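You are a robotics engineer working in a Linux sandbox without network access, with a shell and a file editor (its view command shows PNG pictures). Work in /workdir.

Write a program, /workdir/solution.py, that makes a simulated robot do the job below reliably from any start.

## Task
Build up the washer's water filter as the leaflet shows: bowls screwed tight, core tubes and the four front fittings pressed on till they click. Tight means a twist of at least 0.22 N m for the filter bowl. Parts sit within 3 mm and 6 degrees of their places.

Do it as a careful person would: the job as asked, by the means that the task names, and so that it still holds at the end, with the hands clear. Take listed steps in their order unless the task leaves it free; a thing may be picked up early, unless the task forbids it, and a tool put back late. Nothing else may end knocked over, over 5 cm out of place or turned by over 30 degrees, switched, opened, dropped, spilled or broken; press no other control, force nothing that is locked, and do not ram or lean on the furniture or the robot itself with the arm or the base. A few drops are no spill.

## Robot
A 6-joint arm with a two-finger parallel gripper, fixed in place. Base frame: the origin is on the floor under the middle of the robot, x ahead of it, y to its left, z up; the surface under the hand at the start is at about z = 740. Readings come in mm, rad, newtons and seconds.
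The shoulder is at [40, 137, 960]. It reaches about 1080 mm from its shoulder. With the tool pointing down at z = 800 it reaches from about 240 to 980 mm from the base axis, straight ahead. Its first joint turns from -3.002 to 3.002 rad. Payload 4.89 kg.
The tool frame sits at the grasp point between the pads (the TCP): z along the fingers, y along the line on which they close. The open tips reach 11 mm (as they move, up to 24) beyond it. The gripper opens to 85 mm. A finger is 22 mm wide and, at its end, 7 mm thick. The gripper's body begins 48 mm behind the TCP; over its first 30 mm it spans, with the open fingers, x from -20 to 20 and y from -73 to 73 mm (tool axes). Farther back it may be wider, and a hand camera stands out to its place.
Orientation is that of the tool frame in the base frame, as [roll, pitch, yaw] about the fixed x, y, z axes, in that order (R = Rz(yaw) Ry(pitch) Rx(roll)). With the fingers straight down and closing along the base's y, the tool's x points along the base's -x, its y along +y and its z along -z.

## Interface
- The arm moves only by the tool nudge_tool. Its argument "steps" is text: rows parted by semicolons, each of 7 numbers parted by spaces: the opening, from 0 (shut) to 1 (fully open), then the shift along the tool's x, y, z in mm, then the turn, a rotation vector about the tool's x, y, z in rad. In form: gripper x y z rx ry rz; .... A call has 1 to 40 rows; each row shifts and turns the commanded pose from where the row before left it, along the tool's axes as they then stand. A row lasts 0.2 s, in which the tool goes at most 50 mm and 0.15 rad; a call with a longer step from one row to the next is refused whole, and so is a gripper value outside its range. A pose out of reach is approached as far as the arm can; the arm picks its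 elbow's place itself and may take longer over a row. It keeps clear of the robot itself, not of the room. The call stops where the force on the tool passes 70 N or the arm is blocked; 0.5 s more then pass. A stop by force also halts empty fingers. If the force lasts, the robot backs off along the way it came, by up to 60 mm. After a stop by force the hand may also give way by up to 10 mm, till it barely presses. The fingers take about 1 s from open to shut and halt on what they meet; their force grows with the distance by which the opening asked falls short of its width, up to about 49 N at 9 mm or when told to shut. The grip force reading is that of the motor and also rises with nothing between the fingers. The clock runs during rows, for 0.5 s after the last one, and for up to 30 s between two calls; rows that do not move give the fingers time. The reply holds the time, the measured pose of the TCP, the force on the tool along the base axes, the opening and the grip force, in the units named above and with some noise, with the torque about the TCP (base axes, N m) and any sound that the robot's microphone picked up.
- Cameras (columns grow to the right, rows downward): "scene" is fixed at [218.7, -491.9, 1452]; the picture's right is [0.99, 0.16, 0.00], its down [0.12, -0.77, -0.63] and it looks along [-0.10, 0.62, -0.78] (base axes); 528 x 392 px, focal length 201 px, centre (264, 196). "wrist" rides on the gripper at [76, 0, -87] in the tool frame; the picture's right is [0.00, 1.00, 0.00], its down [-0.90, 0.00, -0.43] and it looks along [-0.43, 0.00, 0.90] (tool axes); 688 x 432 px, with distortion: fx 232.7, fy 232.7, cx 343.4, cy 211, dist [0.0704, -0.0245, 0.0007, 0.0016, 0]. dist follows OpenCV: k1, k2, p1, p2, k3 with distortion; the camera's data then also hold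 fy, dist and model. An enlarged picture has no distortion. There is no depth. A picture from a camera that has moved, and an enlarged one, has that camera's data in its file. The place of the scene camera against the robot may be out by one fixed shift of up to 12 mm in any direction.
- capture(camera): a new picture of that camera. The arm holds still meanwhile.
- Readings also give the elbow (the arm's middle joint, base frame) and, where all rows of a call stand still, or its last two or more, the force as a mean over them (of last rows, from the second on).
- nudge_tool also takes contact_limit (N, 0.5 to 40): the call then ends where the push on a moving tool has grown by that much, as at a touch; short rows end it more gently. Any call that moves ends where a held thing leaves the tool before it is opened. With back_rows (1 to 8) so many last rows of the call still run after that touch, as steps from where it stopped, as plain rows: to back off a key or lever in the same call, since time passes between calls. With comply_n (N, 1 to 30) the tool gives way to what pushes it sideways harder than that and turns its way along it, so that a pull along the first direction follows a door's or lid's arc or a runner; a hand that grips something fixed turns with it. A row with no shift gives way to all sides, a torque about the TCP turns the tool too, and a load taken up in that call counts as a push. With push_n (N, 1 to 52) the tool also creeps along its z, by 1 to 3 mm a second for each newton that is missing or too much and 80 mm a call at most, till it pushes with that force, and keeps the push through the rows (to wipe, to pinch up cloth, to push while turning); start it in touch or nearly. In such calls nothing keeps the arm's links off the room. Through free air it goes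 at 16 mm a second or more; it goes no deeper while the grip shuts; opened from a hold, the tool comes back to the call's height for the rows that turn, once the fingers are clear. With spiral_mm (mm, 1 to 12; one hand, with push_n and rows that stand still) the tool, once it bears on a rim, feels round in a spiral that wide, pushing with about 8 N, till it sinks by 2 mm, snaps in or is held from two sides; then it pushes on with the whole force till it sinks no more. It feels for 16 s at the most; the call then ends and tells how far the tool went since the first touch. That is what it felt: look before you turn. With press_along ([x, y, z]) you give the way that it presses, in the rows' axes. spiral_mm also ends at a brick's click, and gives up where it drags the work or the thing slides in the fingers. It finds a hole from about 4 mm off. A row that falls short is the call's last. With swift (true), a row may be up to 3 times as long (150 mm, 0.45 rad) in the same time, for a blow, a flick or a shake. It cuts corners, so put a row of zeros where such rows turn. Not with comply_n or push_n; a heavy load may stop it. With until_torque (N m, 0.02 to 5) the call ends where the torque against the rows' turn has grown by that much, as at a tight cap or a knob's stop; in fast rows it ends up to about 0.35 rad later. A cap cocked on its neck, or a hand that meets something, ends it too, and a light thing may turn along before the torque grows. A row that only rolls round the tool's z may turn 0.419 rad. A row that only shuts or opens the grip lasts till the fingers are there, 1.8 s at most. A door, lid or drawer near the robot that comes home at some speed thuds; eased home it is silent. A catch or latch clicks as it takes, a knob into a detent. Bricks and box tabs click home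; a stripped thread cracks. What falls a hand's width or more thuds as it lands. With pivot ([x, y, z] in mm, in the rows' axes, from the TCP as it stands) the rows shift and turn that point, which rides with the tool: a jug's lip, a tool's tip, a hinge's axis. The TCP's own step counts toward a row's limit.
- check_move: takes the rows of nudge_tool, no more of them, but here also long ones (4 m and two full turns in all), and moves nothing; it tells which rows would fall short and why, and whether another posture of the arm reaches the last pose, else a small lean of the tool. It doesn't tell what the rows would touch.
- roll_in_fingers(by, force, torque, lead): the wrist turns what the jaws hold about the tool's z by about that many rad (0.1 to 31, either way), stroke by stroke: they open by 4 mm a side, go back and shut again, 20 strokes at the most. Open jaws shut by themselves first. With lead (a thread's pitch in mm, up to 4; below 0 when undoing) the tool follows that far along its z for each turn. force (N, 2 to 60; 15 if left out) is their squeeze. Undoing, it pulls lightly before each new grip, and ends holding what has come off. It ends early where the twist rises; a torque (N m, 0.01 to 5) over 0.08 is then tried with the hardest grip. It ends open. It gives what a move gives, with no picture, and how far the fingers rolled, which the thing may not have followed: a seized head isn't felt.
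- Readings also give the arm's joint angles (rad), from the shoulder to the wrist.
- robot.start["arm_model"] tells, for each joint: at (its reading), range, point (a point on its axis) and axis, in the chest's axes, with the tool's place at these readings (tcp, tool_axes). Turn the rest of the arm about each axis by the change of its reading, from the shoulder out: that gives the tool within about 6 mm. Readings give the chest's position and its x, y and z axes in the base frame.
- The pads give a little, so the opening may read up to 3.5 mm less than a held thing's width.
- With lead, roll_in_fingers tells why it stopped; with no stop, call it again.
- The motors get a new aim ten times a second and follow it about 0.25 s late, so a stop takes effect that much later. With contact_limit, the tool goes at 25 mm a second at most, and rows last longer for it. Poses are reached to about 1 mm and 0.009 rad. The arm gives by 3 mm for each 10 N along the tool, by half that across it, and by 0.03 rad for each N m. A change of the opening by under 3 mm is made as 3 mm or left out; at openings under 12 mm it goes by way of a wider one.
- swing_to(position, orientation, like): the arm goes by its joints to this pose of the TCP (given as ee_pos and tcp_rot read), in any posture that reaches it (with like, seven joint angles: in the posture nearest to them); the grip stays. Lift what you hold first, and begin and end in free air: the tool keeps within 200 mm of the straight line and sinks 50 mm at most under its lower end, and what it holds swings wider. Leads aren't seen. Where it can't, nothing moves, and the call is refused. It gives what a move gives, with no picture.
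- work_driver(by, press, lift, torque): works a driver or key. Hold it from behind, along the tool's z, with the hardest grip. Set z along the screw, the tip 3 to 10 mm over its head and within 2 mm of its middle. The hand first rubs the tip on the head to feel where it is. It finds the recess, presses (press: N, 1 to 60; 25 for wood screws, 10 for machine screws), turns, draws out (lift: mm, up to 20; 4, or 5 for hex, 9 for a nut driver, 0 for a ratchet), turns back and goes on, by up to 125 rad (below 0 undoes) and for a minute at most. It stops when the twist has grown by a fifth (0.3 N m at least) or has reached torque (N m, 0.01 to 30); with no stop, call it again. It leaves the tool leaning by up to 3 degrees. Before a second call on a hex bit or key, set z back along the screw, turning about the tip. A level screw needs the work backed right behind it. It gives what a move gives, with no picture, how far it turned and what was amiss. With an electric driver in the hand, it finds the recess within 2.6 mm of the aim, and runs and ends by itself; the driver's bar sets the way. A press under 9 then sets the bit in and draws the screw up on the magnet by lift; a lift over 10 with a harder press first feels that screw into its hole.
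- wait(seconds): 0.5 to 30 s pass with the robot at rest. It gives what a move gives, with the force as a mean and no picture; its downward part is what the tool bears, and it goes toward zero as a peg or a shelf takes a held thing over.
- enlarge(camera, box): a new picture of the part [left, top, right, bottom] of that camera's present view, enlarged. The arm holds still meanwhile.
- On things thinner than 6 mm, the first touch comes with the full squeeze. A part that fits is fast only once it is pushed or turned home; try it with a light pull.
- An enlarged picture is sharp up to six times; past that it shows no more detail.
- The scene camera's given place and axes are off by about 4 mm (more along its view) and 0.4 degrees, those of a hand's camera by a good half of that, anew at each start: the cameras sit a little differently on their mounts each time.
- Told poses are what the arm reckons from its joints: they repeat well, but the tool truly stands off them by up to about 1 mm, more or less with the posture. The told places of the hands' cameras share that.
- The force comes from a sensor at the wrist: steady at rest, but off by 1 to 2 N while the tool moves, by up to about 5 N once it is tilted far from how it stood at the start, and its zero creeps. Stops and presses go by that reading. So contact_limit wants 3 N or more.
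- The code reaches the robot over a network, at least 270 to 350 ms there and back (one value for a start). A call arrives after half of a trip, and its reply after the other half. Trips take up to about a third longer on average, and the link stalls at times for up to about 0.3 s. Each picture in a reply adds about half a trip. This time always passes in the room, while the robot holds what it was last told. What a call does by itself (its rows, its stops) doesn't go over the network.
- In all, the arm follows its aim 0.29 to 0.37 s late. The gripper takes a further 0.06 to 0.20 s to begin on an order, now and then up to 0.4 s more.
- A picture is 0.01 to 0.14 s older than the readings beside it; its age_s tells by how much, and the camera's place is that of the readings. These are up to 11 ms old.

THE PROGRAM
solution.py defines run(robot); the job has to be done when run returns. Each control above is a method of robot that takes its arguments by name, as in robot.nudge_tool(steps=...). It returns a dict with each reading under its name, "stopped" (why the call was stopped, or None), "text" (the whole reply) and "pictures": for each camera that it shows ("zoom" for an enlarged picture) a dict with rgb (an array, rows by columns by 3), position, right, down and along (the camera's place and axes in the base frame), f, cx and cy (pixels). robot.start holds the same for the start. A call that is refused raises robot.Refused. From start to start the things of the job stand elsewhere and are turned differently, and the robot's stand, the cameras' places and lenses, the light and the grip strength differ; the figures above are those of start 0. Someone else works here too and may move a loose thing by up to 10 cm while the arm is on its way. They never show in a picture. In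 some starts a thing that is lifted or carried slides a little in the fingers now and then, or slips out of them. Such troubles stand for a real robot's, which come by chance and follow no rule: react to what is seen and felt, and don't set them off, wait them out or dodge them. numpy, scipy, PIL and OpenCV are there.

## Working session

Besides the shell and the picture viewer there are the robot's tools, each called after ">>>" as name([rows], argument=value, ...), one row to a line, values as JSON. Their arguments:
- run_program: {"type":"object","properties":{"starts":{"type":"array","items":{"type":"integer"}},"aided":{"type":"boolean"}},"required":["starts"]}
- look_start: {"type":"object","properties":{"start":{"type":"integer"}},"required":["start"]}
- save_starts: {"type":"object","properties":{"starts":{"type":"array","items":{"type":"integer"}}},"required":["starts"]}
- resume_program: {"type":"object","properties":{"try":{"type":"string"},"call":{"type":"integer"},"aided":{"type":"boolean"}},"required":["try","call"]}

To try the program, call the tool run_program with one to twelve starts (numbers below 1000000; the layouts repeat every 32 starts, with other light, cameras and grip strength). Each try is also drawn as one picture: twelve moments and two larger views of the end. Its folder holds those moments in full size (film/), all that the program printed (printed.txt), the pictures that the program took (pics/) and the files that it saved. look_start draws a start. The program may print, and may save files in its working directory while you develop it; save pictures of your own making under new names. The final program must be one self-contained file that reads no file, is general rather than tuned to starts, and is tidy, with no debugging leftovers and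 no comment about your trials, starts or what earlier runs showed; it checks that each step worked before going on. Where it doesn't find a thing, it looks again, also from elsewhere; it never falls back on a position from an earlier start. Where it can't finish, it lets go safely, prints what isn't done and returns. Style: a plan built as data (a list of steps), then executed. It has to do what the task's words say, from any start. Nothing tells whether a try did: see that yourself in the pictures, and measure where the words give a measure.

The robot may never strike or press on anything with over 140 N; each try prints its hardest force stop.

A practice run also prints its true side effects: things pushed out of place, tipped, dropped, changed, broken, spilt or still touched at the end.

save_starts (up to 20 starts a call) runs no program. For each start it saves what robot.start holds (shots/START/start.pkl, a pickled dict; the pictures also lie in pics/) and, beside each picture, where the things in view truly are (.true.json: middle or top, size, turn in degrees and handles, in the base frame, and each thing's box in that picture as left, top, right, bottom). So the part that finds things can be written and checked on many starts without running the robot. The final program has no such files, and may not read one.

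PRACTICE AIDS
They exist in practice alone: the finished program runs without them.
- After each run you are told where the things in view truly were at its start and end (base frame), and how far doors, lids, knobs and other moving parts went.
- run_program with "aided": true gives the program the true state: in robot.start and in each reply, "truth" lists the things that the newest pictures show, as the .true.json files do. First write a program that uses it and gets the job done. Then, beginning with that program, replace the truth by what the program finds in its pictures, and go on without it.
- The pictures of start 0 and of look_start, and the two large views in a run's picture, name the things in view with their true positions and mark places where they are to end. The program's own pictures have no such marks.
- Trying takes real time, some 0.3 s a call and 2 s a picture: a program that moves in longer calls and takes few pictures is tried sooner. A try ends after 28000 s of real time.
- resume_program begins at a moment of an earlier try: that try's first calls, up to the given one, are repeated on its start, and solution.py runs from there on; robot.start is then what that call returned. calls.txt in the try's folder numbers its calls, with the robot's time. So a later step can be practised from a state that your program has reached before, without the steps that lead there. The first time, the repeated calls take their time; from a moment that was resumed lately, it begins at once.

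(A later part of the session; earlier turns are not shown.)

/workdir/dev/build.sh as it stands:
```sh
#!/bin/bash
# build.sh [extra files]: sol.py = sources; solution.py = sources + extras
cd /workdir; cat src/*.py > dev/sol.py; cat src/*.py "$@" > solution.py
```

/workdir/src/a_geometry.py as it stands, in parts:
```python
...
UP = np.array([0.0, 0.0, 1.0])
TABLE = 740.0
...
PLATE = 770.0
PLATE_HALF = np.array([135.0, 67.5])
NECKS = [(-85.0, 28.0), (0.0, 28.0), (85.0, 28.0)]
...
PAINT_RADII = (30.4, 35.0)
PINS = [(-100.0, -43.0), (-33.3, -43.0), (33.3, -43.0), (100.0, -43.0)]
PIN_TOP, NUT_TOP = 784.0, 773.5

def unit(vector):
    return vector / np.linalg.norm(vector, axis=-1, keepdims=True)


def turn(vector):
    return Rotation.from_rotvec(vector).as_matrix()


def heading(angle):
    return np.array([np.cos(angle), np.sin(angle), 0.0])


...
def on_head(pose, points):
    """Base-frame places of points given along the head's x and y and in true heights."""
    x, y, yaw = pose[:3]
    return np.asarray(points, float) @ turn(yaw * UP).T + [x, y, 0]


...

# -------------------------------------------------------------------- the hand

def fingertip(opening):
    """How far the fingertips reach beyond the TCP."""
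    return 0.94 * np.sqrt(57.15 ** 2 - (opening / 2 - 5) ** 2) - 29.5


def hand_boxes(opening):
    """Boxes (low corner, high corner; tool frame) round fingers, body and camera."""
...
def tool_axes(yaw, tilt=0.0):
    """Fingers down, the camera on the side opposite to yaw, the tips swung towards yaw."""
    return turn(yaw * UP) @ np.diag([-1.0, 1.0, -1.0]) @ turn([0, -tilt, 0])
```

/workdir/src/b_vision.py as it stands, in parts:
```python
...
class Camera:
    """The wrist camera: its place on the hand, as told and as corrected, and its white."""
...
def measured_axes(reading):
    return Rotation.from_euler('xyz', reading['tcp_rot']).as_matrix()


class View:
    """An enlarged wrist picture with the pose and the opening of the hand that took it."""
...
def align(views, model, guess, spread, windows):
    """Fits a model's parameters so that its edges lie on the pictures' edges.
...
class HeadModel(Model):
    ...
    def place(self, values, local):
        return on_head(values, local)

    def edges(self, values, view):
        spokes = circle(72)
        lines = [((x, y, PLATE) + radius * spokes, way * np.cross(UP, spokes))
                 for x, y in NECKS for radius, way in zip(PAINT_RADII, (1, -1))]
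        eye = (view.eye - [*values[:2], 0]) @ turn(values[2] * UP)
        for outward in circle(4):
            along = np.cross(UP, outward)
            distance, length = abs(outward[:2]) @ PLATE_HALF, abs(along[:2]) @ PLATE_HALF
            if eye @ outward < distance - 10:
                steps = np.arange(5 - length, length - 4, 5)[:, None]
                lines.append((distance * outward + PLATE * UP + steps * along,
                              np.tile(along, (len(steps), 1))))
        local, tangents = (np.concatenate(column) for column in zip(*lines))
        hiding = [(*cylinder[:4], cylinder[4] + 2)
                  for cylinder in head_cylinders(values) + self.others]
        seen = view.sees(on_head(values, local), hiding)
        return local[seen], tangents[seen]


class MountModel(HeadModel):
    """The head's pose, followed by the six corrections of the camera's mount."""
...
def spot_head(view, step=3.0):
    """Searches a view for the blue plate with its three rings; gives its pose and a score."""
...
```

View /tmp/m.png

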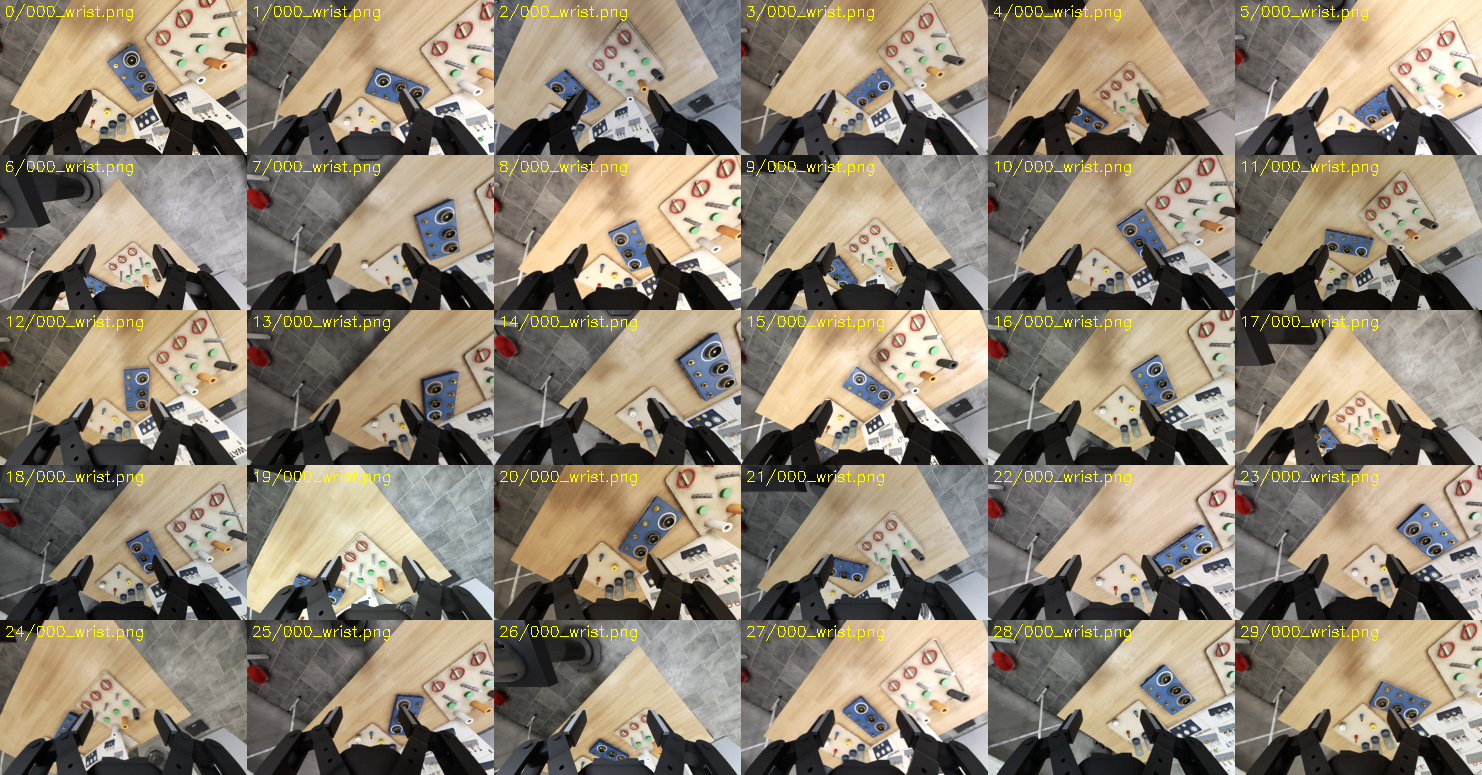

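```bash
cd /workdir && python - <<'E'
import re
p='src/a_geometry.py'; s=open(p).read()
s=s.replace("PLATE_HALF = np.array([135.0, 67.5])","PLATE_HALF, PLATE_EDGE = np.array([134.6, 67.1]), 768.3")
s=s.replace("PINS = [(-100.0, -43.0), (-33.3, -43.0), (33.3, -43.0), (100.0, -43.0)]\nPIN_TOP, NUT_TOP = 784.0, 773.5","PINS = [(-100.0, -43.0), (-33.8, -43.0), (33.8, -43.0), (100.0, -43.0)]\nPIN_TOP, NUT_TOP = 785.0, 773.5")
s+='''

def wrapped(angle):
    return (angle + np.pi) % (2 * np.pi) - np.pi


def arm_posture(tcp, tool):
    """For a pose of the hand: the first joint's angle, the last one's, and the reach to spare."""
    wrist = tcp - HAND_LENGTH * tool[:, 2] - SHOULDER
    swing = np.arctan2(wrist[1], wrist[0]) - np.arcsin(min(ARM_OFFSET / np.hypot(*wrist[:2]), 1))
    sideways = heading(swing + np.pi / 2)
    link = unit(np.cross(tool[:, 2], sideways))
    stretch = np.linalg.norm(wrist - WRIST_LINK * link - ARM_OFFSET * sideways)
    return swing, np.arctan2(link @ tool[:, 1], -link @ tool[:, 0]), ARM_LENGTH - stretch


def within_reach(tcp, tool):
    _, roll, spare = arm_posture(tcp, tool)
    return spare > 0 and abs(roll) < ROLL_LIMIT and np.hypot(*tcp[:2]) > 330


def bearing(place):
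    """The yaw at which the last joint stands in the middle of its range over this place."""
    return arm_posture(np.array([*place[:2], TABLE]), tool_axes(0))[0]
'''
s=s.replace('''# -------------------------------------------------------------------- the hand
''','''# -------------------------------------------------------------------- the hand

SHOULDER = np.array([60.0, 0.0, 960.0])
ARM_LENGTH, ARM_OFFSET, WRIST_LINK, HAND_LENGTH = 805.0, 133.5, 100.0, 242.0
ROLL_LIMIT = 2.92
FULL_OPENING = 85.0

''')
open(p,'w').write(s)
p='src/b_vision.py'; s=open(p).read()
s=s.replace("distance * outward + PLATE * UP + steps * along","distance * outward + PLATE_EDGE * UP + steps * along")
open(p,'w').write(s)
E
cat > src/d_arm.py <<'E'


# ---------------------------------------------------------------------- moving

class Arm:
    """Moves the hand to poses in the base frame and keeps track of the commanded one."""

    def __init__(self, robot):
        self.robot, self.reading = robot, robot.start
        self.camera = Camera(robot.start)
        self.opening = min(robot.start['opening'], FULL_OPENING)
        self.aim, self.axes = self.tcp, self.tool

    @property
    def tcp(self):
        return np.array(self.reading['ee_pos'], float)

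    @property
    def tool(self):
        return measured_axes(self.reading)

    @property
    def force(self):
        return np.array(self.reading['ft_force'], float)

    def nudge(self, poses, opening=None, **options):
        """One call with a row for each pose; tells whether it ran to its end."""
        self.opening = self.opening if opening is None else min(opening, FULL_OPENING)
        chain = [(self.aim, self.axes), *poses]
        rows = [(self.opening / FULL_OPENING, *((end - start) @ before),
                 *Rotation.from_matrix(before.T @ after).as_rotvec())
                for (start, before), (end, after) in zip(chain, poses)]
        self.reading = self.robot.nudge_tool(
            steps='; '.join(' '.join(f'{value:.5f}' for value in row) for row in rows), **options)
        self.aim, self.axes = poses[-1]
        text, stopped = self.reading['text'], self.reading['stopped']
        row = re.search(r'stopped in row (\d+)', text)
        if row and "row's line" in text:
            (start, _), (end, self.axes) = chain[int(row[1]) - 1:int(row[1]) + 1]
            along = unit(end - start + 1e-9)
            self.aim = start + along * ((self.tcp - start) @ along)
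        elif stopped:
            self.aim, self.axes = self.tcp, self.tool
        return not stopped

    def move(self, *waypoints, step=40.0, opening=None, **options):
        """Goes straight from one (place, axes) to the next; tells whether nothing stopped it."""
        poses, (start, before) = [], (self.aim, self.axes)
        for end, after in waypoints:
            first, last = self.attitude(start, before), self.attitude(end, after)
            count = int(np.ceil(max(np.linalg.norm(end - start) / step,
                                    np.linalg.norm(last - first) / 0.13, 1e-6)))
            for share in np.arange(1, count) / count:
                yaw, *lean = first + share * (last - first)
                poses.append((start + share * (end - start), tool_axes(yaw) @ turn(lean)))
            poses.append((end, after))
            start, before = end, after
        return all(self.nudge(poses[row:row + 40], opening, **options)
                   for row in range(0, len(poses), 40))

    @staticmethod
    def attitude(place, axes):
        """The hand's yaw, counted within the last joint's range, and its lean from there."""
        middle = bearing(place)
        yaw = middle + wrapped(np.arctan2(-axes[0, 1], axes[1, 1]) - middle)
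        return np.array([yaw, *Rotation.from_matrix(tool_axes(yaw).T @ axes).as_rotvec()])

    def shift(self, offset, **options):
        return self.move((self.aim + offset, self.axes), **options)

    def settle(self, place, axes):
        """In free air: takes up what the commanded pose has drifted from the wanted one."""
        twist = Rotation.from_matrix(axes @ self.tool.T).magnitude()
        if np.linalg.norm(place - self.tcp) > 1.5 or twist > 0.01:
            self.aim, self.axes = self.tcp, self.tool
            self.move((place, axes))

    def grip(self, opening):
        self.nudge([(self.aim, self.axes)], opening)

    def rest(self, rows=2, **options):
        return self.nudge([(self.aim, self.axes)] * rows, **options)

    def roll(self, **options):
        self.reading = self.robot.roll_in_fingers(**options)
        self.aim, self.axes = self.tcp, self.tool
        self.opening = min(self.reading['opening'], FULL_OPENING)

    def look(self, points=None):
        """An enlarged picture of these points, or else of all that the camera has in view."""
        box = ([0, 0, *map(int, self.camera.size)] if points is None
               else self.camera.box(self.tcp, self.tool, points))
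        reply = self.robot.enlarge(camera='wrist', box=box)
        return View(self.camera, reply['pictures']['zoom'], self.reading)
E
cat > dev/h_survey.py <<'E'

import pickle
def run(robot):
    D=[]; T=[]
    class R:
        start=robot.start
        def __getattr__(s,k): return getattr(robot,k)
        def enlarge(s,**k):
            r=robot.enlarge(**k); D.append((tag[0],{k:v for k,v in arm.reading.items() if k!='truth'},r['pictures']['zoom'])); T.extend(r.get('truth',[])); return r
    tag=['spot']
    arm=Arm(R())
    def go(p,R):
        p=np.array(p,float); arm.move((p,R)); 
        if arm.reading['stopped'] or np.linalg.norm(arm.tcp-p)>1.5: print('off',p.round(),arm.tcp,arm.reading['stopped'])
    go(SHOULDER*[1,1,0]+650*heading(.4)+1050*UP,tool_axes(.4))
    pose,score=spot_head(arm.look()); print(pose,score)
    c=np.array([*pose[:2],0]); b=bearing(c); V=[]; tag[0]='cal'
    corners=on_head(pose,[(x,y,PLATE) for x in(-145,145) for y in (-78,78)])
    for dx,dy,z,yaw in [(0,0,950,-2.1),(0,0,865,-1.05),(0,-100,950,0),(-60,100,950,0),(60,0,950,0),(0,0,865,1.05),(0,0,950,2.1)]:
        go(c+turn(b*UP)@[dx,dy,z],tool_axes(b+yaw)); V.append(arm.look(corners))
    x,sup=align(V,MountModel(arm.camera),[*pose,0,0,0,0,0,0],[10,10,.1,4,4,4,.008,.008,.008],(10,8,6,4,3,2,1,.7,.7))
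    print(x.round(3),sup.round(2)); tag[0]='survey'
    az=np.arctan2(c[1],c[0]-60)
    for rho,tilt,way in ((570,0,1),(830,.2,-1)):
        for a in az+way*np.array([.6,.3,0,-.3,-.6]):
            go(SHOULDER*[1,1,0]+rho*heading(a)+990*UP,tool_axes(a,tilt))
            r=arm.robot.enlarge(camera='wrist',box=[84,0,604,326])
    pickle.dump((robot.start,D,T),open('data.pkl','wb'))
E
dev/build.sh dev/h_survey.py; python -c "
import sys; sys.path.insert(0,'dev')
from sol import *
print(arm_posture(np.array([522.5,202.7,1037.9]),tool_axes(0)))"
```

```text
(np.float64(0.1455033144059138), np.float64(0.14550331440591385), np.float64(302.8975903510694))
```

>>> run_program(starts=[0,1,2,4,5,11,13,15,19,21,24,28], aided=true)

```text
start 0: the program ran to its end; ended at 57 s after 36 calls; force stops 0; side effects: none; picture: runs/022_start0/film.png
truly, at the start (base frame, mm): filter head middle [626.0, 263.0, 763.0], turned 34.0 degrees; seal ring middle [339.0, 481.0, 755.0], turned -45.0 degrees; sediment cartridge middle [615.0, 516.0, 780.0], turned -45.0 degrees; cartridge cap middle [442.0, 583.0, 752.0], turned -45.0 degrees; seal ring middle [399.0, 421.0, 755.0], turned -45.0 degrees; carbon cartridge middle [495.0, 636.0, 780.0], turned -45.0 degrees; cartridge cap middle [502.0, 523.0, 752.0], turned -45.0 degrees; seal ring middle [459.0, 361.0, 755.0], turned -45.0 degrees; resin cartridge middle [555.0, 576.0, 780.0], turned -45.0 degrees; cartridge cap middle [562.0, 463.0, 752.0], turned -45.0 degrees; core tube middle [392.0, 534.0, 784.0], turned -45.0 degrees; filter bowl middle [916.0, 194.0, 793.0], turned -45.0 degrees; core tube middle [452.0, 474.0, 784.0], turned -45.0 degrees; filter bowl middle [976.0, 134.0, 793.0], turned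 -45.0 degrees; core tube middle [513.0, 414.0, 784.0], turned -45.0 degrees; filter bowl middle [1036.0, 74.0, 793.0], turned -45.0 degrees
truly, at the end (base frame, mm): filter head middle [626.0, 263.0, 763.0], turned 34.0 degrees; sediment cartridge middle [615.0, 516.0, 780.0], turned -45.0 degrees; cartridge cap middle [442.0, 583.0, 752.0], turned -45.0 degrees; carbon cartridge middle [495.0, 636.0, 780.0], turned -45.0 degrees; cartridge cap middle [502.0, 523.0, 752.0], turned -45.0 degrees; seal ring middle [459.0, 361.0, 755.0], turned -45.0 degrees; resin cartridge middle [555.0, 576.0, 780.0], turned -45.0 degrees; cartridge cap middle [562.0, 463.0, 752.0], turned -45.0 degrees; core tube middle [392.0, 534.0, 784.0], turned -45.0 degrees; filter bowl middle [916.0, 194.0, 793.0], turned -45.0 degrees; core tube middle [452.0, 474.0, 784.0], turned -45.0 degrees; filter bowl middle [976.0, 134.0, 793.0], turned -45.0 degrees; core tube middle [513.0, 414.0, 784.0], turned -45.0 degrees; filter bowl middle [1036.0, 74.0, 793.0], turned -45.0 degrees; inlet hose tail middle [785.0, 42.0, 767.0], turned -45.0 degrees; outlet hose tail middle [951.0, 10.0, 767.0], turned -45.0 degrees
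[6.25386523e+02 2.60583291e+02 5.58505361e-01] 0.6438243
[ 6.25743e+02  2.61984e+02  5.89000e-01  1.49000e-01 -1.04100e+00
  3.64800e+00  1.00000e-03  3.00000e-03  5.00000e-03] [0.94 0.94 0.95 0.95 0.94 0.9  0.86]
off [353. 489. 990.] [352.4 490.  988.3] None
off [625.  75. 990.] [624.5  74.3 988.7] None
off [622. -95. 990.] [620.  -95.7 989.3] None
off [ 878. -139.  990.] [ 876.4 -139.2  989.7] None
off [883. 109. 990.] [882.4 108.1 988.8] None
off [814. 347. 990.] [813.6 346.2 988.7] None
off [677. 555. 990.] [677.9 553.9 988.7] None
off [486. 712. 990.] [486.7 711.5 988.6] None

start 1: the program ran to its end; ended at 55 s after 36 calls; force stops 0; side effects: none; picture: runs/022_start1/film.png
truly, at the start (base frame, mm): filter head middle [683.0, 328.0, 763.0], turned 68.0 degrees; seal ring middle [374.0, 587.0, 755.0], turned -45.0 degrees; sediment cartridge middle [651.0, 622.0, 780.0], turned -45.0 degrees; cartridge cap middle [477.0, 689.0, 752.0], turned -45.0 degrees; seal ring middle [435.0, 527.0, 755.0], turned -45.0 degrees; carbon cartridge middle [530.0, 742.0, 780.0], turned -45.0 degrees; cartridge cap middle [537.0, 629.0, 752.0], turned -45.0 degrees; seal ring middle [495.0, 467.0, 755.0], turned -45.0 degrees; resin cartridge middle [590.0, 682.0, 780.0], turned -45.0 degrees; cartridge cap middle [598.0, 569.0, 752.0], turned -45.0 degrees; core tube middle [428.0, 640.0, 784.0], turned -45.0 degrees; filter bowl middle [951.0, 301.0, 793.0], turned -45.0 degrees; core tube middle [488.0, 580.0, 784.0], turned -45.0 degrees; filter bowl middle [1011.0, 240.0, 793.0], turned -45.0 degrees; core tube middle [548.0, 520.0, 784.0], turned -45.0 degrees; filter bowl middle [1071.0, 180.0, 793.0], turned -45.0 degrees
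truly, at the end (base frame, mm): filter head middle [683.0, 328.0, 763.0], turned 68.0 degrees; seal ring middle [374.0, 587.0, 755.0], turned -45.0 degrees; sediment cartridge middle [651.0, 622.0, 780.0], turned -45.0 degrees; cartridge cap middle [477.0, 689.0, 752.0], turned -45.0 degrees; seal ring middle [435.0, 527.0, 755.0], turned -45.0 degrees; carbon cartridge middle [530.0, 742.0, 780.0], turned -45.0 degrees; cartridge cap middle [537.0, 629.0, 752.0], turned -45.0 degrees; seal ring middle [495.0, 467.0, 755.0], turned -45.0 degrees; resin cartridge middle [590.0, 682.0, 780.0], turned -45.0 degrees; cartridge cap middle [598.0, 569.0, 752.0], turned -45.0 degrees; core tube middle [428.0, 640.0, 784.0], turned -45.0 degrees; filter bowl middle [951.0, 301.0, 793.0], turned -45.0 degrees; core tube middle [488.0, 580.0, 784.0], turned -45.0 degrees; filter bowl middle [1011.0, 240.0, 793.0], turned -45.0 degrees; core tube middle [548.0, 520.0, 784.0], turned -45.0 degrees; filter bowl middle [1071.0, 180.0, 793.0], turned -45.0 degrees
[684.73536827 329.64174839   1.18682389] 0.6987929
[ 6.83568e+02  3.27800e+02  1.18600e+00  6.54000e-01 -4.95000e-01
 -2.00800e+00  1.00000e-03 -0.00000e+00 -1.00000e-03] [0.96 0.96 0.95 0.92 0.94 0.95 0.94]
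off [626. -65. 990.] [624.7 -65.5 988.7] None
off [885. -95. 990.] [883.3 -95.7 989.1] None

start 2: the program ran to its end; ended at 58 s after 36 calls; force stops 0; side effects: none; picture: runs/022_start2/film.png
truly, at the start (base frame, mm): filter head middle [668.0, 180.0, 763.0], turned -146.0 degrees; seal ring middle [374.0, 445.0, 755.0], turned -45.0 degrees; sediment cartridge middle [651.0, 481.0, 780.0], turned -45.0 degrees; cartridge cap middle [477.0, 548.0, 752.0], turned -45.0 degrees; seal ring middle [435.0, 385.0, 755.0], turned -45.0 degrees; carbon cartridge middle [530.0, 601.0, 780.0], turned -45.0 degrees; cartridge cap middle [537.0, 488.0, 752.0], turned -45.0 degrees; seal ring middle [495.0, 325.0, 755.0], turned -45.0 degrees; resin cartridge middle [590.0, 541.0, 780.0], turned -45.0 degrees; cartridge cap middle [598.0, 428.0, 752.0], turned -45.0 degrees; core tube middle [428.0, 498.0, 784.0], turned -45.0 degrees; filter bowl middle [951.0, 159.0, 793.0], turned -45.0 degrees; core tube middle [488.0, 438.0, 784.0], turned -45.0 degrees; filter bowl middle [1011.0, 99.0, 793.0], turned -45.0 degrees; core tube middle [548.0, 378.0, 784.0], turned -45.0 degrees; filter bowl middle [1071.0, 39.0, 793.0], turned -45.0 degrees
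truly, at the end (base frame, mm): filter head middle [668.0, 180.0, 763.0], turned -146.0 degrees; seal ring middle [374.0, 445.0, 755.0], turned -45.0 degrees; sediment cartridge middle [651.0, 481.0, 780.0], turned -45.0 degrees; cartridge cap middle [477.0, 548.0, 752.0], turned -45.0 degrees; seal ring middle [435.0, 385.0, 755.0], turned -45.0 degrees; carbon cartridge middle [530.0, 601.0, 780.0], turned -45.0 degrees; cartridge cap middle [537.0, 488.0, 752.0], turned -45.0 degrees; seal ring middle [495.0, 325.0, 755.0], turned -45.0 degrees; resin cartridge middle [590.0, 541.0, 780.0], turned -45.0 degrees; cartridge cap middle [598.0, 428.0, 752.0], turned -45.0 degrees; core tube middle [428.0, 498.0, 784.0], turned -45.0 degrees; filter bowl middle [951.0, 159.0, 793.0], turned -45.0 degrees; core tube middle [488.0, 438.0, 784.0], turned -45.0 degrees; filter bowl middle [1011.0, 99.0, 793.0], turned -45.0 degrees; core tube middle [548.0, 378.0, 784.0], turned -45.0 degrees; filter bowl middle [1071.0, 39.0, 793.0], turned -45.0 degrees
[666.86016298 183.94515875   3.70009801] 0.6725338
[ 6.67847e+02  1.80687e+02  3.73200e+00 -4.58000e-01 -1.50800e+00
  3.73300e+00 -0.00000e+00 -3.00000e-03 -5.00000e-03] [0.92 0.91 0.84 0.94 0.78 0.91 0.89]
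off [630.  -3. 990.] [628.6  -4.2 989.6] None
off [ 852. -250.  990.] [ 850.  -250.8  989.6] None
off [890.  -5. 990.] [888.8  -5.7 990.5] None
off [854. 241. 990.] [854.2 239.2 989.9] None

start 4: the program ran to its end; ended at 57 s after 36 calls; force stops 0; side effects: none; picture: runs/022_start4/film.png
truly, at the start (base frame, mm): filter head middle [711.0, 161.0, 763.0], turned 46.0 degrees; seal ring middle [410.0, 410.0, 755.0], turned -45.0 degrees; sediment cartridge middle [686.0, 446.0, 780.0], turned -45.0 degrees; cartridge cap middle [512.0, 513.0, 752.0], turned -45.0 degrees; seal ring middle [470.0, 350.0, 755.0], turned -45.0 degrees; carbon cartridge middle [565.0, 566.0, 780.0], turned -45.0 degrees; cartridge cap middle [573.0, 453.0, 752.0], turned -45.0 degrees; seal ring middle [530.0, 290.0, 755.0], turned -45.0 degrees; resin cartridge middle [626.0, 506.0, 780.0], turned -45.0 degrees; cartridge cap middle [633.0, 393.0, 752.0], turned -45.0 degrees; core tube middle [463.0, 463.0, 784.0], turned -45.0 degrees; filter bowl middle [986.0, 124.0, 793.0], turned -45.0 degrees; core tube middle [523.0, 403.0, 784.0], turned -45.0 degrees; filter bowl middle [1046.0, 64.0, 793.0], turned -45.0 degrees; core tube middle [583.0, 343.0, 784.0], turned -45.0 degrees; filter bowl middle [1107.0, 4.0, 793.0], turned -45.0 degrees
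truly, at the end (base frame, mm): filter head middle [711.0, 161.0, 763.0], turned 46.0 degrees; seal ring middle [410.0, 410.0, 755.0], turned -45.0 degrees; sediment cartridge middle [686.0, 446.0, 780.0], turned -45.0 degrees; cartridge cap middle [512.0, 513.0, 752.0], turned -45.0 degrees; seal ring middle [470.0, 350.0, 755.0], turned -45.0 degrees; carbon cartridge middle [565.0, 566.0, 780.0], turned -45.0 degrees; cartridge cap middle [573.0, 453.0, 752.0], turned -45.0 degrees; seal ring middle [530.0, 290.0, 755.0], turned -45.0 degrees; resin cartridge middle [626.0, 506.0, 780.0], turned -45.0 degrees; cartridge cap middle [633.0, 393.0, 752.0], turned -45.0 degrees; core tube middle [463.0, 463.0, 784.0], turned -45.0 degrees; filter bowl middle [986.0, 124.0, 793.0], turned -45.0 degrees; core tube middle [523.0, 403.0, 784.0], turned -45.0 degrees; filter bowl middle [1046.0, 64.0, 793.0], turned -45.0 degrees; core tube middle [583.0, 343.0, 784.0], turned -45.0 degrees; filter bowl middle [1107.0, 4.0, 793.0], turned -45.0 degrees
[715.76741264 158.17896397   0.76794487] 0.7050912
[ 7.11705e+02  1.60297e+02  7.96000e-01  3.15600e+00 -1.82300e+00
 -2.12700e+00  2.00000e-03  6.00000e-03 -1.00000e-03] [0.88 0.9  0.86 0.88 0.93 0.87 0.86]
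off [629. -36. 990.] [627.2 -36.7 989.5] None
off [ 593. -203.  990.] [ 591.  -202.7  989.6] None
off [ 836. -295.  990.] [ 834.  -295.6  989.9] None
off [888. -53. 990.] [887.4 -53.8 989.7] None
off [773. 424. 990.] [773.8 423.2 989. ] None
off [616. 616. 990.] [617.4 615.8 989.3] None

start 5: the program ran to its end; ended at 55 s after 36 calls; force stops 0; side effects: none; picture: runs/022_start5/film.png
truly, at the start (base frame, mm): filter head middle [722.0, 377.0, 763.0], turned -45.0 degrees; seal ring middle [374.0, 587.0, 755.0], turned -45.0 degrees; sediment cartridge middle [651.0, 622.0, 780.0], turned -45.0 degrees; cartridge cap middle [477.0, 689.0, 752.0], turned -45.0 degrees; seal ring middle [435.0, 527.0, 755.0], turned -45.0 degrees; carbon cartridge middle [530.0, 742.0, 780.0], turned -45.0 degrees; cartridge cap middle [537.0, 629.0, 752.0], turned -45.0 degrees; seal ring middle [495.0, 467.0, 755.0], turned -45.0 degrees; resin cartridge middle [590.0, 682.0, 780.0], turned -45.0 degrees; cartridge cap middle [598.0, 569.0, 752.0], turned -45.0 degrees; core tube middle [428.0, 640.0, 784.0], turned -45.0 degrees; filter bowl middle [951.0, 301.0, 793.0], turned -45.0 degrees; core tube middle [488.0, 580.0, 784.0], turned -45.0 degrees; filter bowl middle [1011.0, 240.0, 793.0], turned -45.0 degrees; core tube middle [548.0, 520.0, 784.0], turned -45.0 degrees; filter bowl middle [1071.0, 180.0, 793.0], turned -45.0 degrees
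truly, at the end (base frame, mm): filter head middle [722.0, 377.0, 763.0], turned -45.0 degrees; seal ring middle [374.0, 587.0, 755.0], turned -45.0 degrees; sediment cartridge middle [651.0, 622.0, 780.0], turned -45.0 degrees; cartridge cap middle [477.0, 689.0, 752.0], turned -45.0 degrees; seal ring middle [435.0, 527.0, 755.0], turned -45.0 degrees; carbon cartridge middle [530.0, 742.0, 780.0], turned -45.0 degrees; cartridge cap middle [537.0, 629.0, 752.0], turned -45.0 degrees; seal ring middle [495.0, 467.0, 755.0], turned -45.0 degrees; resin cartridge middle [590.0, 682.0, 780.0], turned -45.0 degrees; cartridge cap middle [598.0, 569.0, 752.0], turned -45.0 degrees; core tube middle [428.0, 640.0, 784.0], turned -45.0 degrees; filter bowl middle [951.0, 301.0, 793.0], turned -45.0 degrees; core tube middle [488.0, 580.0, 784.0], turned -45.0 degrees; filter bowl middle [1011.0, 240.0, 793.0], turned -45.0 degrees; core tube middle [548.0, 520.0, 784.0], turned -45.0 degrees; filter bowl middle [1071.0, 180.0, 793.0], turned -45.0 degrees
[717.78014411 373.99850919   5.51524044] 0.6663172
[ 7.22071e+02  3.77291e+02  5.50100e+00  2.76500e+00  1.47000e+00
 -5.97000e-01 -0.00000e+00 -6.00000e-03 -1.00000e-03] [0.88 0.91 0.9  0.87 0.93 0.87 0.89]
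off [628. -47. 990.] [626.8 -47.9 988.5] None
off [887. -69. 990.] [885.4 -69.4 989.2] None
off [871. 179. 990.] [869.4 178.1 989.2] None
off [782. 410. 990.] [781.3 408.7 989.4] None

start 11: the program ran to its end; ended at 56 s after 36 calls; force stops 0; side effects: none; picture: runs/022_start11/film.png
truly, at the start (base frame, mm): filter head middle [667.0, 343.0, 763.0], turned -103.0 degrees; seal ring middle [374.0, 587.0, 755.0], turned -45.0 degrees; sediment cartridge middle [651.0, 622.0, 780.0], turned -45.0 degrees; cartridge cap middle [477.0, 689.0, 752.0], turned -45.0 degrees; seal ring middle [435.0, 527.0, 755.0], turned -45.0 degrees; carbon cartridge middle [530.0, 742.0, 780.0], turned -45.0 degrees; cartridge cap middle [537.0, 629.0, 752.0], turned -45.0 degrees; seal ring middle [495.0, 467.0, 755.0], turned -45.0 degrees; resin cartridge middle [590.0, 682.0, 780.0], turned -45.0 degrees; cartridge cap middle [598.0, 569.0, 752.0], turned -45.0 degrees; core tube middle [428.0, 640.0, 784.0], turned -45.0 degrees; filter bowl middle [951.0, 301.0, 793.0], turned -45.0 degrees; core tube middle [488.0, 580.0, 784.0], turned -45.0 degrees; filter bowl middle [1011.0, 240.0, 793.0], turned -45.0 degrees; core tube middle [548.0, 520.0, 784.0], turned -45.0 degrees; filter bowl middle [1071.0, 180.0, 793.0], turned -45.0 degrees
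truly, at the end (base frame, mm): filter head middle [667.0, 343.0, 763.0], turned -103.0 degrees; seal ring middle [374.0, 587.0, 755.0], turned -45.0 degrees; sediment cartridge middle [651.0, 622.0, 780.0], turned -45.0 degrees; cartridge cap middle [477.0, 689.0, 752.0], turned -45.0 degrees; carbon cartridge middle [530.0, 742.0, 780.0], turned -45.0 degrees; cartridge cap middle [537.0, 629.0, 752.0], turned -45.0 degrees; seal ring middle [495.0, 467.0, 755.0], turned -45.0 degrees; resin cartridge middle [590.0, 682.0, 780.0], turned -45.0 degrees; cartridge cap middle [598.0, 569.0, 752.0], turned -45.0 degrees; core tube middle [428.0, 640.0, 784.0], turned -45.0 degrees; filter bowl middle [951.0, 301.0, 793.0], turned -45.0 degrees; core tube middle [488.0, 580.0, 784.0], turned -45.0 degrees; filter bowl middle [1011.0, 240.0, 793.0], turned -45.0 degrees; core tube middle [548.0, 520.0, 784.0], turned -45.0 degrees; filter bowl middle [1071.0, 180.0, 793.0], turned -45.0 degrees; inlet hose tail middle [820.0, 148.0, 767.0], turned -45.0 degrees
[668.48676655 344.79573528   4.46804289] 0.6714493
[ 6.67493e+02  3.43257e+02  4.49000e+00 -3.91000e-01 -1.56300e+00
 -1.38000e-01 -2.00000e-03  3.00000e-03 -1.00000e-03] [0.94 0.94 0.95 0.91 0.9  0.9  0.93]
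off [628. -48. 990.] [626.  -48.3 989.5] None
off [887. -70. 990.] [884.7 -70.8 989.5] None
off [871. 178. 990.] [869.7 176.3 989.4] None

start 13: the program ran to its end; ended at 59 s after 36 calls; force stops 0; side effects: none; picture: runs/022_start13/film.png
truly, at the start (base frame, mm): filter head middle [739.0, 330.0, 763.0], turned -162.0 degrees; seal ring middle [410.0, 552.0, 755.0], turned -45.0 degrees; sediment cartridge middle [686.0, 587.0, 780.0], turned -45.0 degrees; cartridge cap middle [513.0, 654.0, 752.0], turned -45.0 degrees; seal ring middle [470.0, 491.0, 755.0], turned -45.0 degrees; carbon cartridge middle [566.0, 707.0, 780.0], turned -45.0 degrees; cartridge cap middle [573.0, 594.0, 752.0], turned -45.0 degrees; seal ring middle [530.0, 431.0, 755.0], turned -45.0 degrees; resin cartridge middle [626.0, 647.0, 780.0], turned -45.0 degrees; cartridge cap middle [633.0, 534.0, 752.0], turned -45.0 degrees; core tube middle [463.0, 604.0, 784.0], turned -45.0 degrees; filter bowl middle [986.0, 265.0, 793.0], turned -45.0 degrees; core tube middle [523.0, 544.0, 784.0], turned -45.0 degrees; filter bowl middle [1046.0, 205.0, 793.0], turned -45.0 degrees; core tube middle [583.0, 484.0, 784.0], turned -45.0 degrees; filter bowl middle [1107.0, 145.0, 793.0], turned -45.0 degrees
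truly, at the end (base frame, mm): filter head middle [739.0, 330.0, 763.0], turned -162.0 degrees; seal ring middle [410.0, 552.0, 755.0], turned -45.0 degrees; sediment cartridge middle [686.0, 587.0, 780.0], turned -45.0 degrees; cartridge cap middle [513.0, 654.0, 752.0], turned -45.0 degrees; seal ring middle [470.0, 491.0, 755.0], turned -45.0 degrees; carbon cartridge middle [566.0, 707.0, 780.0], turned -45.0 degrees; cartridge cap middle [573.0, 594.0, 752.0], turned -45.0 degrees; seal ring middle [530.0, 431.0, 755.0], turned -45.0 degrees; resin cartridge middle [626.0, 647.0, 780.0], turned -45.0 degrees; cartridge cap middle [633.0, 534.0, 752.0], turned -45.0 degrees; core tube middle [463.0, 604.0, 784.0], turned -45.0 degrees; core tube middle [523.0, 544.0, 784.0], turned -45.0 degrees; core tube middle [583.0, 484.0, 784.0], turned -45.0 degrees; inlet hose tail middle [856.0, 113.0, 767.0], turned -45.0 degrees; cartridge tray middle [544.0, 566.0, 747.0], turned -45.0 degrees
[734.88476452 327.51463118   3.4906585 ] 0.66779727
off [793. 344. 950.] [792.3 343.4 947.9] None
off [735. 328. 950.] [733.8 327.3 948.3] None
[ 7.38562e+02  3.30175e+02  3.45400e+00 -8.57000e-01 -5.73000e-01
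  3.08400e+00 -5.00000e-03  2.00000e-03  1.00000e-03] [0.83 0.86 0.86 0.89 0.81 0.86 0.87]
off [343. 495. 990.] [341.9 495.7 988.8] None
off [623.  86. 990.] [621.9  86.  988.8] None
off [624. -84. 990.] [621.8 -84.4 988.9] None
off [ 881. -123.  990.] [ 879.3 -123.1  988.3] None
off [880. 126. 990.] [879.3 125.  988.2] None
off [807. 362. 990.] [805.6 361.7 988. ] None

start 15: the program ran to its end; ended at 56 s after 36 calls; force stops 0; side effects: none; picture: runs/022_start15/film.png
truly, at the start (base frame, mm): filter head middle [678.0, 332.0, 763.0], turned 54.0 degrees; seal ring middle [374.0, 516.0, 755.0], turned -45.0 degrees; sediment cartridge middle [651.0, 552.0, 780.0], turned -45.0 degrees; cartridge cap middle [477.0, 619.0, 752.0], turned -45.0 degrees; seal ring middle [435.0, 456.0, 755.0], turned -45.0 degrees; carbon cartridge middle [530.0, 672.0, 780.0], turned -45.0 degrees; cartridge cap middle [537.0, 559.0, 752.0], turned -45.0 degrees; seal ring middle [495.0, 396.0, 755.0], turned -45.0 degrees; resin cartridge middle [590.0, 612.0, 780.0], turned -45.0 degrees; cartridge cap middle [598.0, 499.0, 752.0], turned -45.0 degrees; core tube middle [428.0, 569.0, 784.0], turned -45.0 degrees; filter bowl middle [951.0, 230.0, 793.0], turned -45.0 degrees; core tube middle [488.0, 509.0, 784.0], turned -45.0 degrees; filter bowl middle [1011.0, 170.0, 793.0], turned -45.0 degrees; core tube middle [548.0, 449.0, 784.0], turned -45.0 degrees; filter bowl middle [1071.0, 110.0, 793.0], turned -45.0 degrees
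truly, at the end (base frame, mm): filter head middle [678.0, 332.0, 763.0], turned 54.0 degrees; sediment cartridge middle [651.0, 552.0, 780.0], turned -45.0 degrees; cartridge cap middle [477.0, 619.0, 752.0], turned -45.0 degrees; carbon cartridge middle [530.0, 672.0, 780.0], turned -45.0 degrees; cartridge cap middle [537.0, 559.0, 752.0], turned -45.0 degrees; resin cartridge middle [590.0, 612.0, 780.0], turned -45.0 degrees; cartridge cap middle [598.0, 499.0, 752.0], turned -45.0 degrees; core tube middle [428.0, 569.0, 784.0], turned -45.0 degrees; filter bowl middle [951.0, 230.0, 793.0], turned -45.0 degrees; core tube middle [488.0, 509.0, 784.0], turned -45.0 degrees; filter bowl middle [1011.0, 170.0, 793.0], turned -45.0 degrees; core tube middle [548.0, 449.0, 784.0], turned -45.0 degrees; filter bowl middle [1071.0, 110.0, 793.0], turned -45.0 degrees; inlet hose tail middle [820.0, 78.0, 767.0], turned -45.0 degrees; outlet hose tail middle [986.0, 46.0, 767.0], turned -45.0 degrees; pressure gauge middle [857.0, -3.0, 761.0], turned 117.0 degrees
[679.51721788 332.83916195   0.97738438] 0.6829037
[ 6.77381e+02  3.33278e+02  9.49000e-01  2.19000e+00 -2.69000e+00
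  4.40300e+00 -2.00000e-03 -1.00000e-03 -5.00000e-03] [0.91 0.94 0.92 0.88 0.94 0.89 0.93]
off [627. -61. 990.] [625.1 -61.4 989.6] None
off [885. -89. 990.] [883.7 -89.5 989.5] None
off [642. 591. 990.] [643.3 589.8 989.8] None

start 19: the program ran to its end; ended at 61 s after 36 calls; force stops 0; side effects: none; picture: runs/022_start19/film.png
truly, at the start (base frame, mm): filter head middle [707.0, 215.0, 763.0], turned -120.0 degrees; seal ring middle [410.0, 481.0, 755.0], turned -45.0 degrees; sediment cartridge middle [686.0, 516.0, 780.0], turned -45.0 degrees; cartridge cap middle [513.0, 583.0, 752.0], turned -45.0 degrees; seal ring middle [470.0, 421.0, 755.0], turned -45.0 degrees; carbon cartridge middle [566.0, 636.0, 780.0], turned -45.0 degrees; cartridge cap middle [573.0, 523.0, 752.0], turned -45.0 degrees; seal ring middle [530.0, 361.0, 755.0], turned -45.0 degrees; resin cartridge middle [626.0, 576.0, 780.0], turned -45.0 degrees; cartridge cap middle [633.0, 463.0, 752.0], turned -45.0 degrees; core tube middle [463.0, 534.0, 784.0], turned -45.0 degrees; filter bowl middle [986.0, 194.0, 793.0], turned -45.0 degrees; core tube middle [523.0, 474.0, 784.0], turned -45.0 degrees; filter bowl middle [1047.0, 134.0, 793.0], turned -45.0 degrees; core tube middle [583.0, 414.0, 784.0], turned -45.0 degrees; filter bowl middle [1107.0, 74.0, 793.0], turned -45.0 degrees
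truly, at the end (base frame, mm): filter head middle [707.0, 215.0, 763.0], turned -120.0 degrees; seal ring middle [410.0, 481.0, 755.0], turned -45.0 degrees; sediment cartridge middle [686.0, 516.0, 780.0], turned -45.0 degrees; cartridge cap middle [513.0, 583.0, 752.0], turned -45.0 degrees; seal ring middle [470.0, 421.0, 755.0], turned -45.0 degrees; carbon cartridge middle [566.0, 636.0, 780.0], turned -45.0 degrees; cartridge cap middle [573.0, 523.0, 752.0], turned -45.0 degrees; seal ring middle [530.0, 361.0, 755.0], turned -45.0 degrees; resin cartridge middle [626.0, 576.0, 780.0], turned -45.0 degrees; cartridge cap middle [633.0, 463.0, 752.0], turned -45.0 degrees; core tube middle [463.0, 534.0, 784.0], turned -45.0 degrees; filter bowl middle [986.0, 194.0, 793.0], turned -45.0 degrees; core tube middle [523.0, 474.0, 784.0], turned -45.0 degrees; filter bowl middle [1047.0, 134.0, 793.0], turned -45.0 degrees; core tube middle [583.0, 414.0, 784.0], turned -45.0 degrees; filter bowl middle [1107.0, 74.0, 793.0], turned -45.0 degrees
[705.92875309 218.40982284   4.1887902 ] 0.70337874
[ 7.07058e+02  2.15050e+02  4.18000e+00 -1.32900e+00 -2.69200e+00
  2.44000e+00  1.00000e-03 -4.00000e-03  2.00000e-03] [0.95 0.93 0.97 0.98 0.93 0.97 0.97]
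off [403. 456. 990.] [404.3 456.8 988.8] None
off [600. 183. 990.] [599.4 183.7 989. ] None
off [ 609. -154.  990.] [ 606.8 -153.9  989.1] None
off [ 859. -225.  990.] [ 856.8 -223.9  988.8] None
off [890.  22. 990.] [889.3  20.2 989.5] None
off [846. 266. 990.] [846.5 264.2 988.8] None
off [733. 486. 990.] [733.  484.9 989.5] None
off [559. 663. 990.] [559.9 661.9 988.8] None

start 21: the program ran to its end; ended at 55 s after 36 calls; force stops 0; side effects: none; picture: runs/022_start21/film.png
truly, at the start (base frame, mm): filter head middle [596.0, 262.0, 763.0], turned -107.0 degrees; seal ring middle [304.0, 516.0, 755.0], turned -45.0 degrees; sediment cartridge middle [580.0, 552.0, 780.0], turned -45.0 degrees; cartridge cap middle [407.0, 619.0, 752.0], turned -45.0 degrees; seal ring middle [364.0, 456.0, 755.0], turned -45.0 degrees; carbon cartridge middle [460.0, 672.0, 780.0], turned -45.0 degrees; cartridge cap middle [467.0, 559.0, 752.0], turned -45.0 degrees; seal ring middle [424.0, 396.0, 755.0], turned -45.0 degrees; resin cartridge middle [520.0, 612.0, 780.0], turned -45.0 degrees; cartridge cap middle [527.0, 499.0, 752.0], turned -45.0 degrees; core tube middle [357.0, 569.0, 784.0], turned -45.0 degrees; filter bowl middle [880.0, 230.0, 793.0], turned -45.0 degrees; core tube middle [417.0, 509.0, 784.0], turned -45.0 degrees; filter bowl middle [940.0, 170.0, 793.0], turned -45.0 degrees; core tube middle [477.0, 449.0, 784.0], turned -45.0 degrees; filter bowl middle [1001.0, 110.0, 793.0], turned -45.0 degrees
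truly, at the end (base frame, mm): filter head middle [596.0, 262.0, 763.0], turned -107.0 degrees; seal ring middle [304.0, 516.0, 755.0], turned -45.0 degrees; sediment cartridge middle [580.0, 552.0, 780.0], turned -45.0 degrees; cartridge cap middle [407.0, 619.0, 752.0], turned -45.0 degrees; seal ring middle [364.0, 456.0, 755.0], turned -45.0 degrees; carbon cartridge middle [460.0, 672.0, 780.0], turned -45.0 degrees; cartridge cap middle [467.0, 559.0, 752.0], turned -45.0 degrees; seal ring middle [424.0, 396.0, 755.0], turned -45.0 degrees; resin cartridge middle [520.0, 612.0, 780.0], turned -45.0 degrees; cartridge cap middle [527.0, 499.0, 752.0], turned -45.0 degrees; core tube middle [357.0, 569.0, 784.0], turned -45.0 degrees; filter bowl middle [880.0, 230.0, 793.0], turned -45.0 degrees; core tube middle [417.0, 509.0, 784.0], turned -45.0 degrees; filter bowl middle [940.0, 170.0, 793.0], turned -45.0 degrees; core tube middle [477.0, 449.0, 784.0], turned -45.0 degrees; filter bowl middle [1001.0, 110.0, 793.0], turned -45.0 degrees
[599.13678932 261.50483295   4.39822972] 0.68399984
off [599. 262. 950.] [599.5 262.  948.6] None
[ 5.95953e+02  2.61419e+02  4.41000e+00  2.11400e+00 -2.82800e+00
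 -3.06700e+00 -3.00000e-03  0.00000e+00 -3.00000e-03] [0.93 0.91 0.94 0.82 0.91 0.94 0.95]
off [624. -84. 990.] [622.5 -84.8 989.1] None
off [ 881. -123.  990.] [ 879.7 -123.8  989. ] None
off [880. 125. 990.] [880.6 123.1 989.1] None
off [807. 362. 990.] [807.1 359.6 989.1] None
off [666. 567. 990.] [667.6 564.8 989.1] None
off [472. 721. 990.] [473.1 719.5 989.4] None

start 24: the program ran to its end; ended at 56 s after 36 calls; force stops 0; side effects: none; picture: runs/022_start24/film.png
truly, at the start (base frame, mm): filter head middle [646.0, 235.0, 763.0], turned -37.0 degrees; seal ring middle [339.0, 481.0, 755.0], turned -45.0 degrees; sediment cartridge middle [615.0, 516.0, 780.0], turned -45.0 degrees; cartridge cap middle [442.0, 583.0, 752.0], turned -45.0 degrees; seal ring middle [399.0, 421.0, 755.0], turned -45.0 degrees; carbon cartridge middle [495.0, 636.0, 780.0], turned -45.0 degrees; cartridge cap middle [502.0, 523.0, 752.0], turned -45.0 degrees; seal ring middle [459.0, 361.0, 755.0], turned -45.0 degrees; resin cartridge middle [555.0, 576.0, 780.0], turned -45.0 degrees; cartridge cap middle [562.0, 463.0, 752.0], turned -45.0 degrees; core tube middle [392.0, 534.0, 784.0], turned -45.0 degrees; filter bowl middle [916.0, 194.0, 793.0], turned -45.0 degrees; core tube middle [452.0, 474.0, 784.0], turned -45.0 degrees; filter bowl middle [976.0, 134.0, 793.0], turned -45.0 degrees; core tube middle [513.0, 414.0, 784.0], turned -45.0 degrees; filter bowl middle [1036.0, 74.0, 793.0], turned -45.0 degrees
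truly, at the end (base frame, mm): filter head middle [646.0, 235.0, 763.0], turned -37.0 degrees; sediment cartridge middle [615.0, 516.0, 780.0], turned -45.0 degrees; cartridge cap middle [442.0, 583.0, 752.0], turned -45.0 degrees; carbon cartridge middle [495.0, 636.0, 780.0], turned -45.0 degrees; cartridge cap middle [502.0, 523.0, 752.0], turned -45.0 degrees; resin cartridge middle [555.0, 576.0, 780.0], turned -45.0 degrees; cartridge cap middle [562.0, 463.0, 752.0], turned -45.0 degrees; filter bowl middle [916.0, 194.0, 793.0], turned -45.0 degrees; filter bowl middle [976.0, 134.0, 793.0], turned -45.0 degrees; filter bowl middle [1036.0, 74.0, 793.0], turned -45.0 degrees; inlet hose tail middle [785.0, 42.0, 767.0], turned -45.0 degrees; pressure gauge middle [828.0, -122.0, 756.0], turned -90.0 degrees; shut-off wheel middle [852.0, 110.0, 759.0], turned -45.0 degrees; cartridge tray middle [473.0, 495.0, 747.0], turned -45.0 degrees; filter leaflet middle [867.0, 457.0, 873.0], turned -45.0 degrees
[642.31404257 235.04217612   5.65486678] 0.70548415
off [642. 235. 950.] [642.6 235.1 948.2] None
off [642. 235. 865.] [642.5 235.3 863.5] None
off [642. 235. 950.] [642.1 234.6 948.4] None
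[ 6.45656e+02  2.34963e+02  5.64200e+00 -5.40000e-02 -4.25000e-01
  3.45700e+00 -2.00000e-03 -1.00000e-03  1.00000e-03] [0.86 0.84 0.84 0.85 0.82 0.85 0.81]
off [376. 475. 990.] [376.6 475.2 988.9] None
off [589. 213. 990.] [588.6 213.1 988.4] None
off [628.  48. 990.] [627.4  46.9 988.5] None
off [ 617. -122.  990.] [ 614.7 -123.3  988.3] None
off [ 871. -178.  990.] [ 868.5 -179.6  989.3] None
off [887.  69. 990.] [886.2  67.7 989.4] None
off [830. 311. 990.] [829.7 309.5 988.6] None
off [703. 524. 990.] [704.9 523.4 989.1] None
off [520. 691. 990.] [521.3 689.9 988.7] None

start 28: the program ran to its end; ended at 55 s after 36 calls; force stops 0; side effects: none; picture: runs/022_start28/film.png
truly, at the start (base frame, mm): filter head middle [724.0, 261.0, 763.0], turned 49.0 degrees; seal ring middle [410.0, 552.0, 755.0], turned -45.0 degrees; sediment cartridge middle [686.0, 587.0, 780.0], turned -45.0 degrees; cartridge cap middle [512.0, 654.0, 752.0], turned -45.0 degrees; seal ring middle [470.0, 492.0, 755.0], turned -45.0 degrees; carbon cartridge middle [565.0, 707.0, 780.0], turned -45.0 degrees; cartridge cap middle [573.0, 594.0, 752.0], turned -45.0 degrees; seal ring middle [530.0, 431.0, 755.0], turned -45.0 degrees; resin cartridge middle [626.0, 647.0, 780.0], turned -45.0 degrees; cartridge cap middle [633.0, 534.0, 752.0], turned -45.0 degrees; core tube middle [463.0, 605.0, 784.0], turned -45.0 degrees; filter bowl middle [986.0, 266.0, 793.0], turned -45.0 degrees; core tube middle [523.0, 545.0, 784.0], turned -45.0 degrees; filter bowl middle [1046.0, 205.0, 793.0], turned -45.0 degrees; core tube middle [583.0, 485.0, 784.0], turned -45.0 degrees; filter bowl middle [1107.0, 145.0, 793.0], turned -45.0 degrees
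truly, at the end (base frame, mm): filter head middle [724.0, 261.0, 763.0], turned 49.0 degrees; seal ring middle [410.0, 552.0, 755.0], turned -45.0 degrees; sediment cartridge middle [686.0, 587.0, 780.0], turned -45.0 degrees; cartridge cap middle [512.0, 654.0, 752.0], turned -45.0 degrees; seal ring middle [470.0, 492.0, 755.0], turned -45.0 degrees; carbon cartridge middle [565.0, 707.0, 780.0], turned -45.0 degrees; cartridge cap middle [573.0, 594.0, 752.0], turned -45.0 degrees; seal ring middle [530.0, 431.0, 755.0], turned -45.0 degrees; resin cartridge middle [626.0, 647.0, 780.0], turned -45.0 degrees; cartridge cap middle [633.0, 534.0, 752.0], turned -45.0 degrees; core tube middle [463.0, 605.0, 784.0], turned -45.0 degrees; filter bowl middle [986.0, 266.0, 793.0], turned -45.0 degrees; core tube middle [523.0, 545.0, 784.0], turned -45.0 degrees; filter bowl middle [1046.0, 205.0, 793.0], turned -45.0 degrees; core tube middle [583.0, 485.0, 784.0], turned -45.0 degrees; filter bowl middle [1107.0, 145.0, 793.0], turned -45.0 degrees
[723.87858299 261.19554249   0.83775804] 0.69815236
off [724. 261. 950.] [723.4 260.6 948.7] None
[ 7.24595e+02  2.60800e+02  8.51000e-01  4.08000e-01 -1.98700e+00
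 -2.83700e+00 -2.00000e-03 -0.00000e+00  1.00000e-03] [0.89 0.92 0.9  0.85 0.88 0.86 0.9 ]
off [380. 472. 990.] [379.  472.5 988. ] None
off [505. 356. 990.] [504.8 356.1 987.9] None
off [590. 209. 990.] [590.2 208.2 988. ] None
off [628.  43. 990.] [627.3  42.1 988.3] None
off [ 616. -127.  990.] [ 613.8 -127.9  988.7] None
off [ 869. -185.  990.] [ 867.3 -185.8  988.6] None
off [888.  62. 990.] [886.6  61.1 988.6] None
off [832. 304. 990.] [832.1 303.1 988.7] None
off [708. 519. 990.] [707.6 517.9 988.7] None
```

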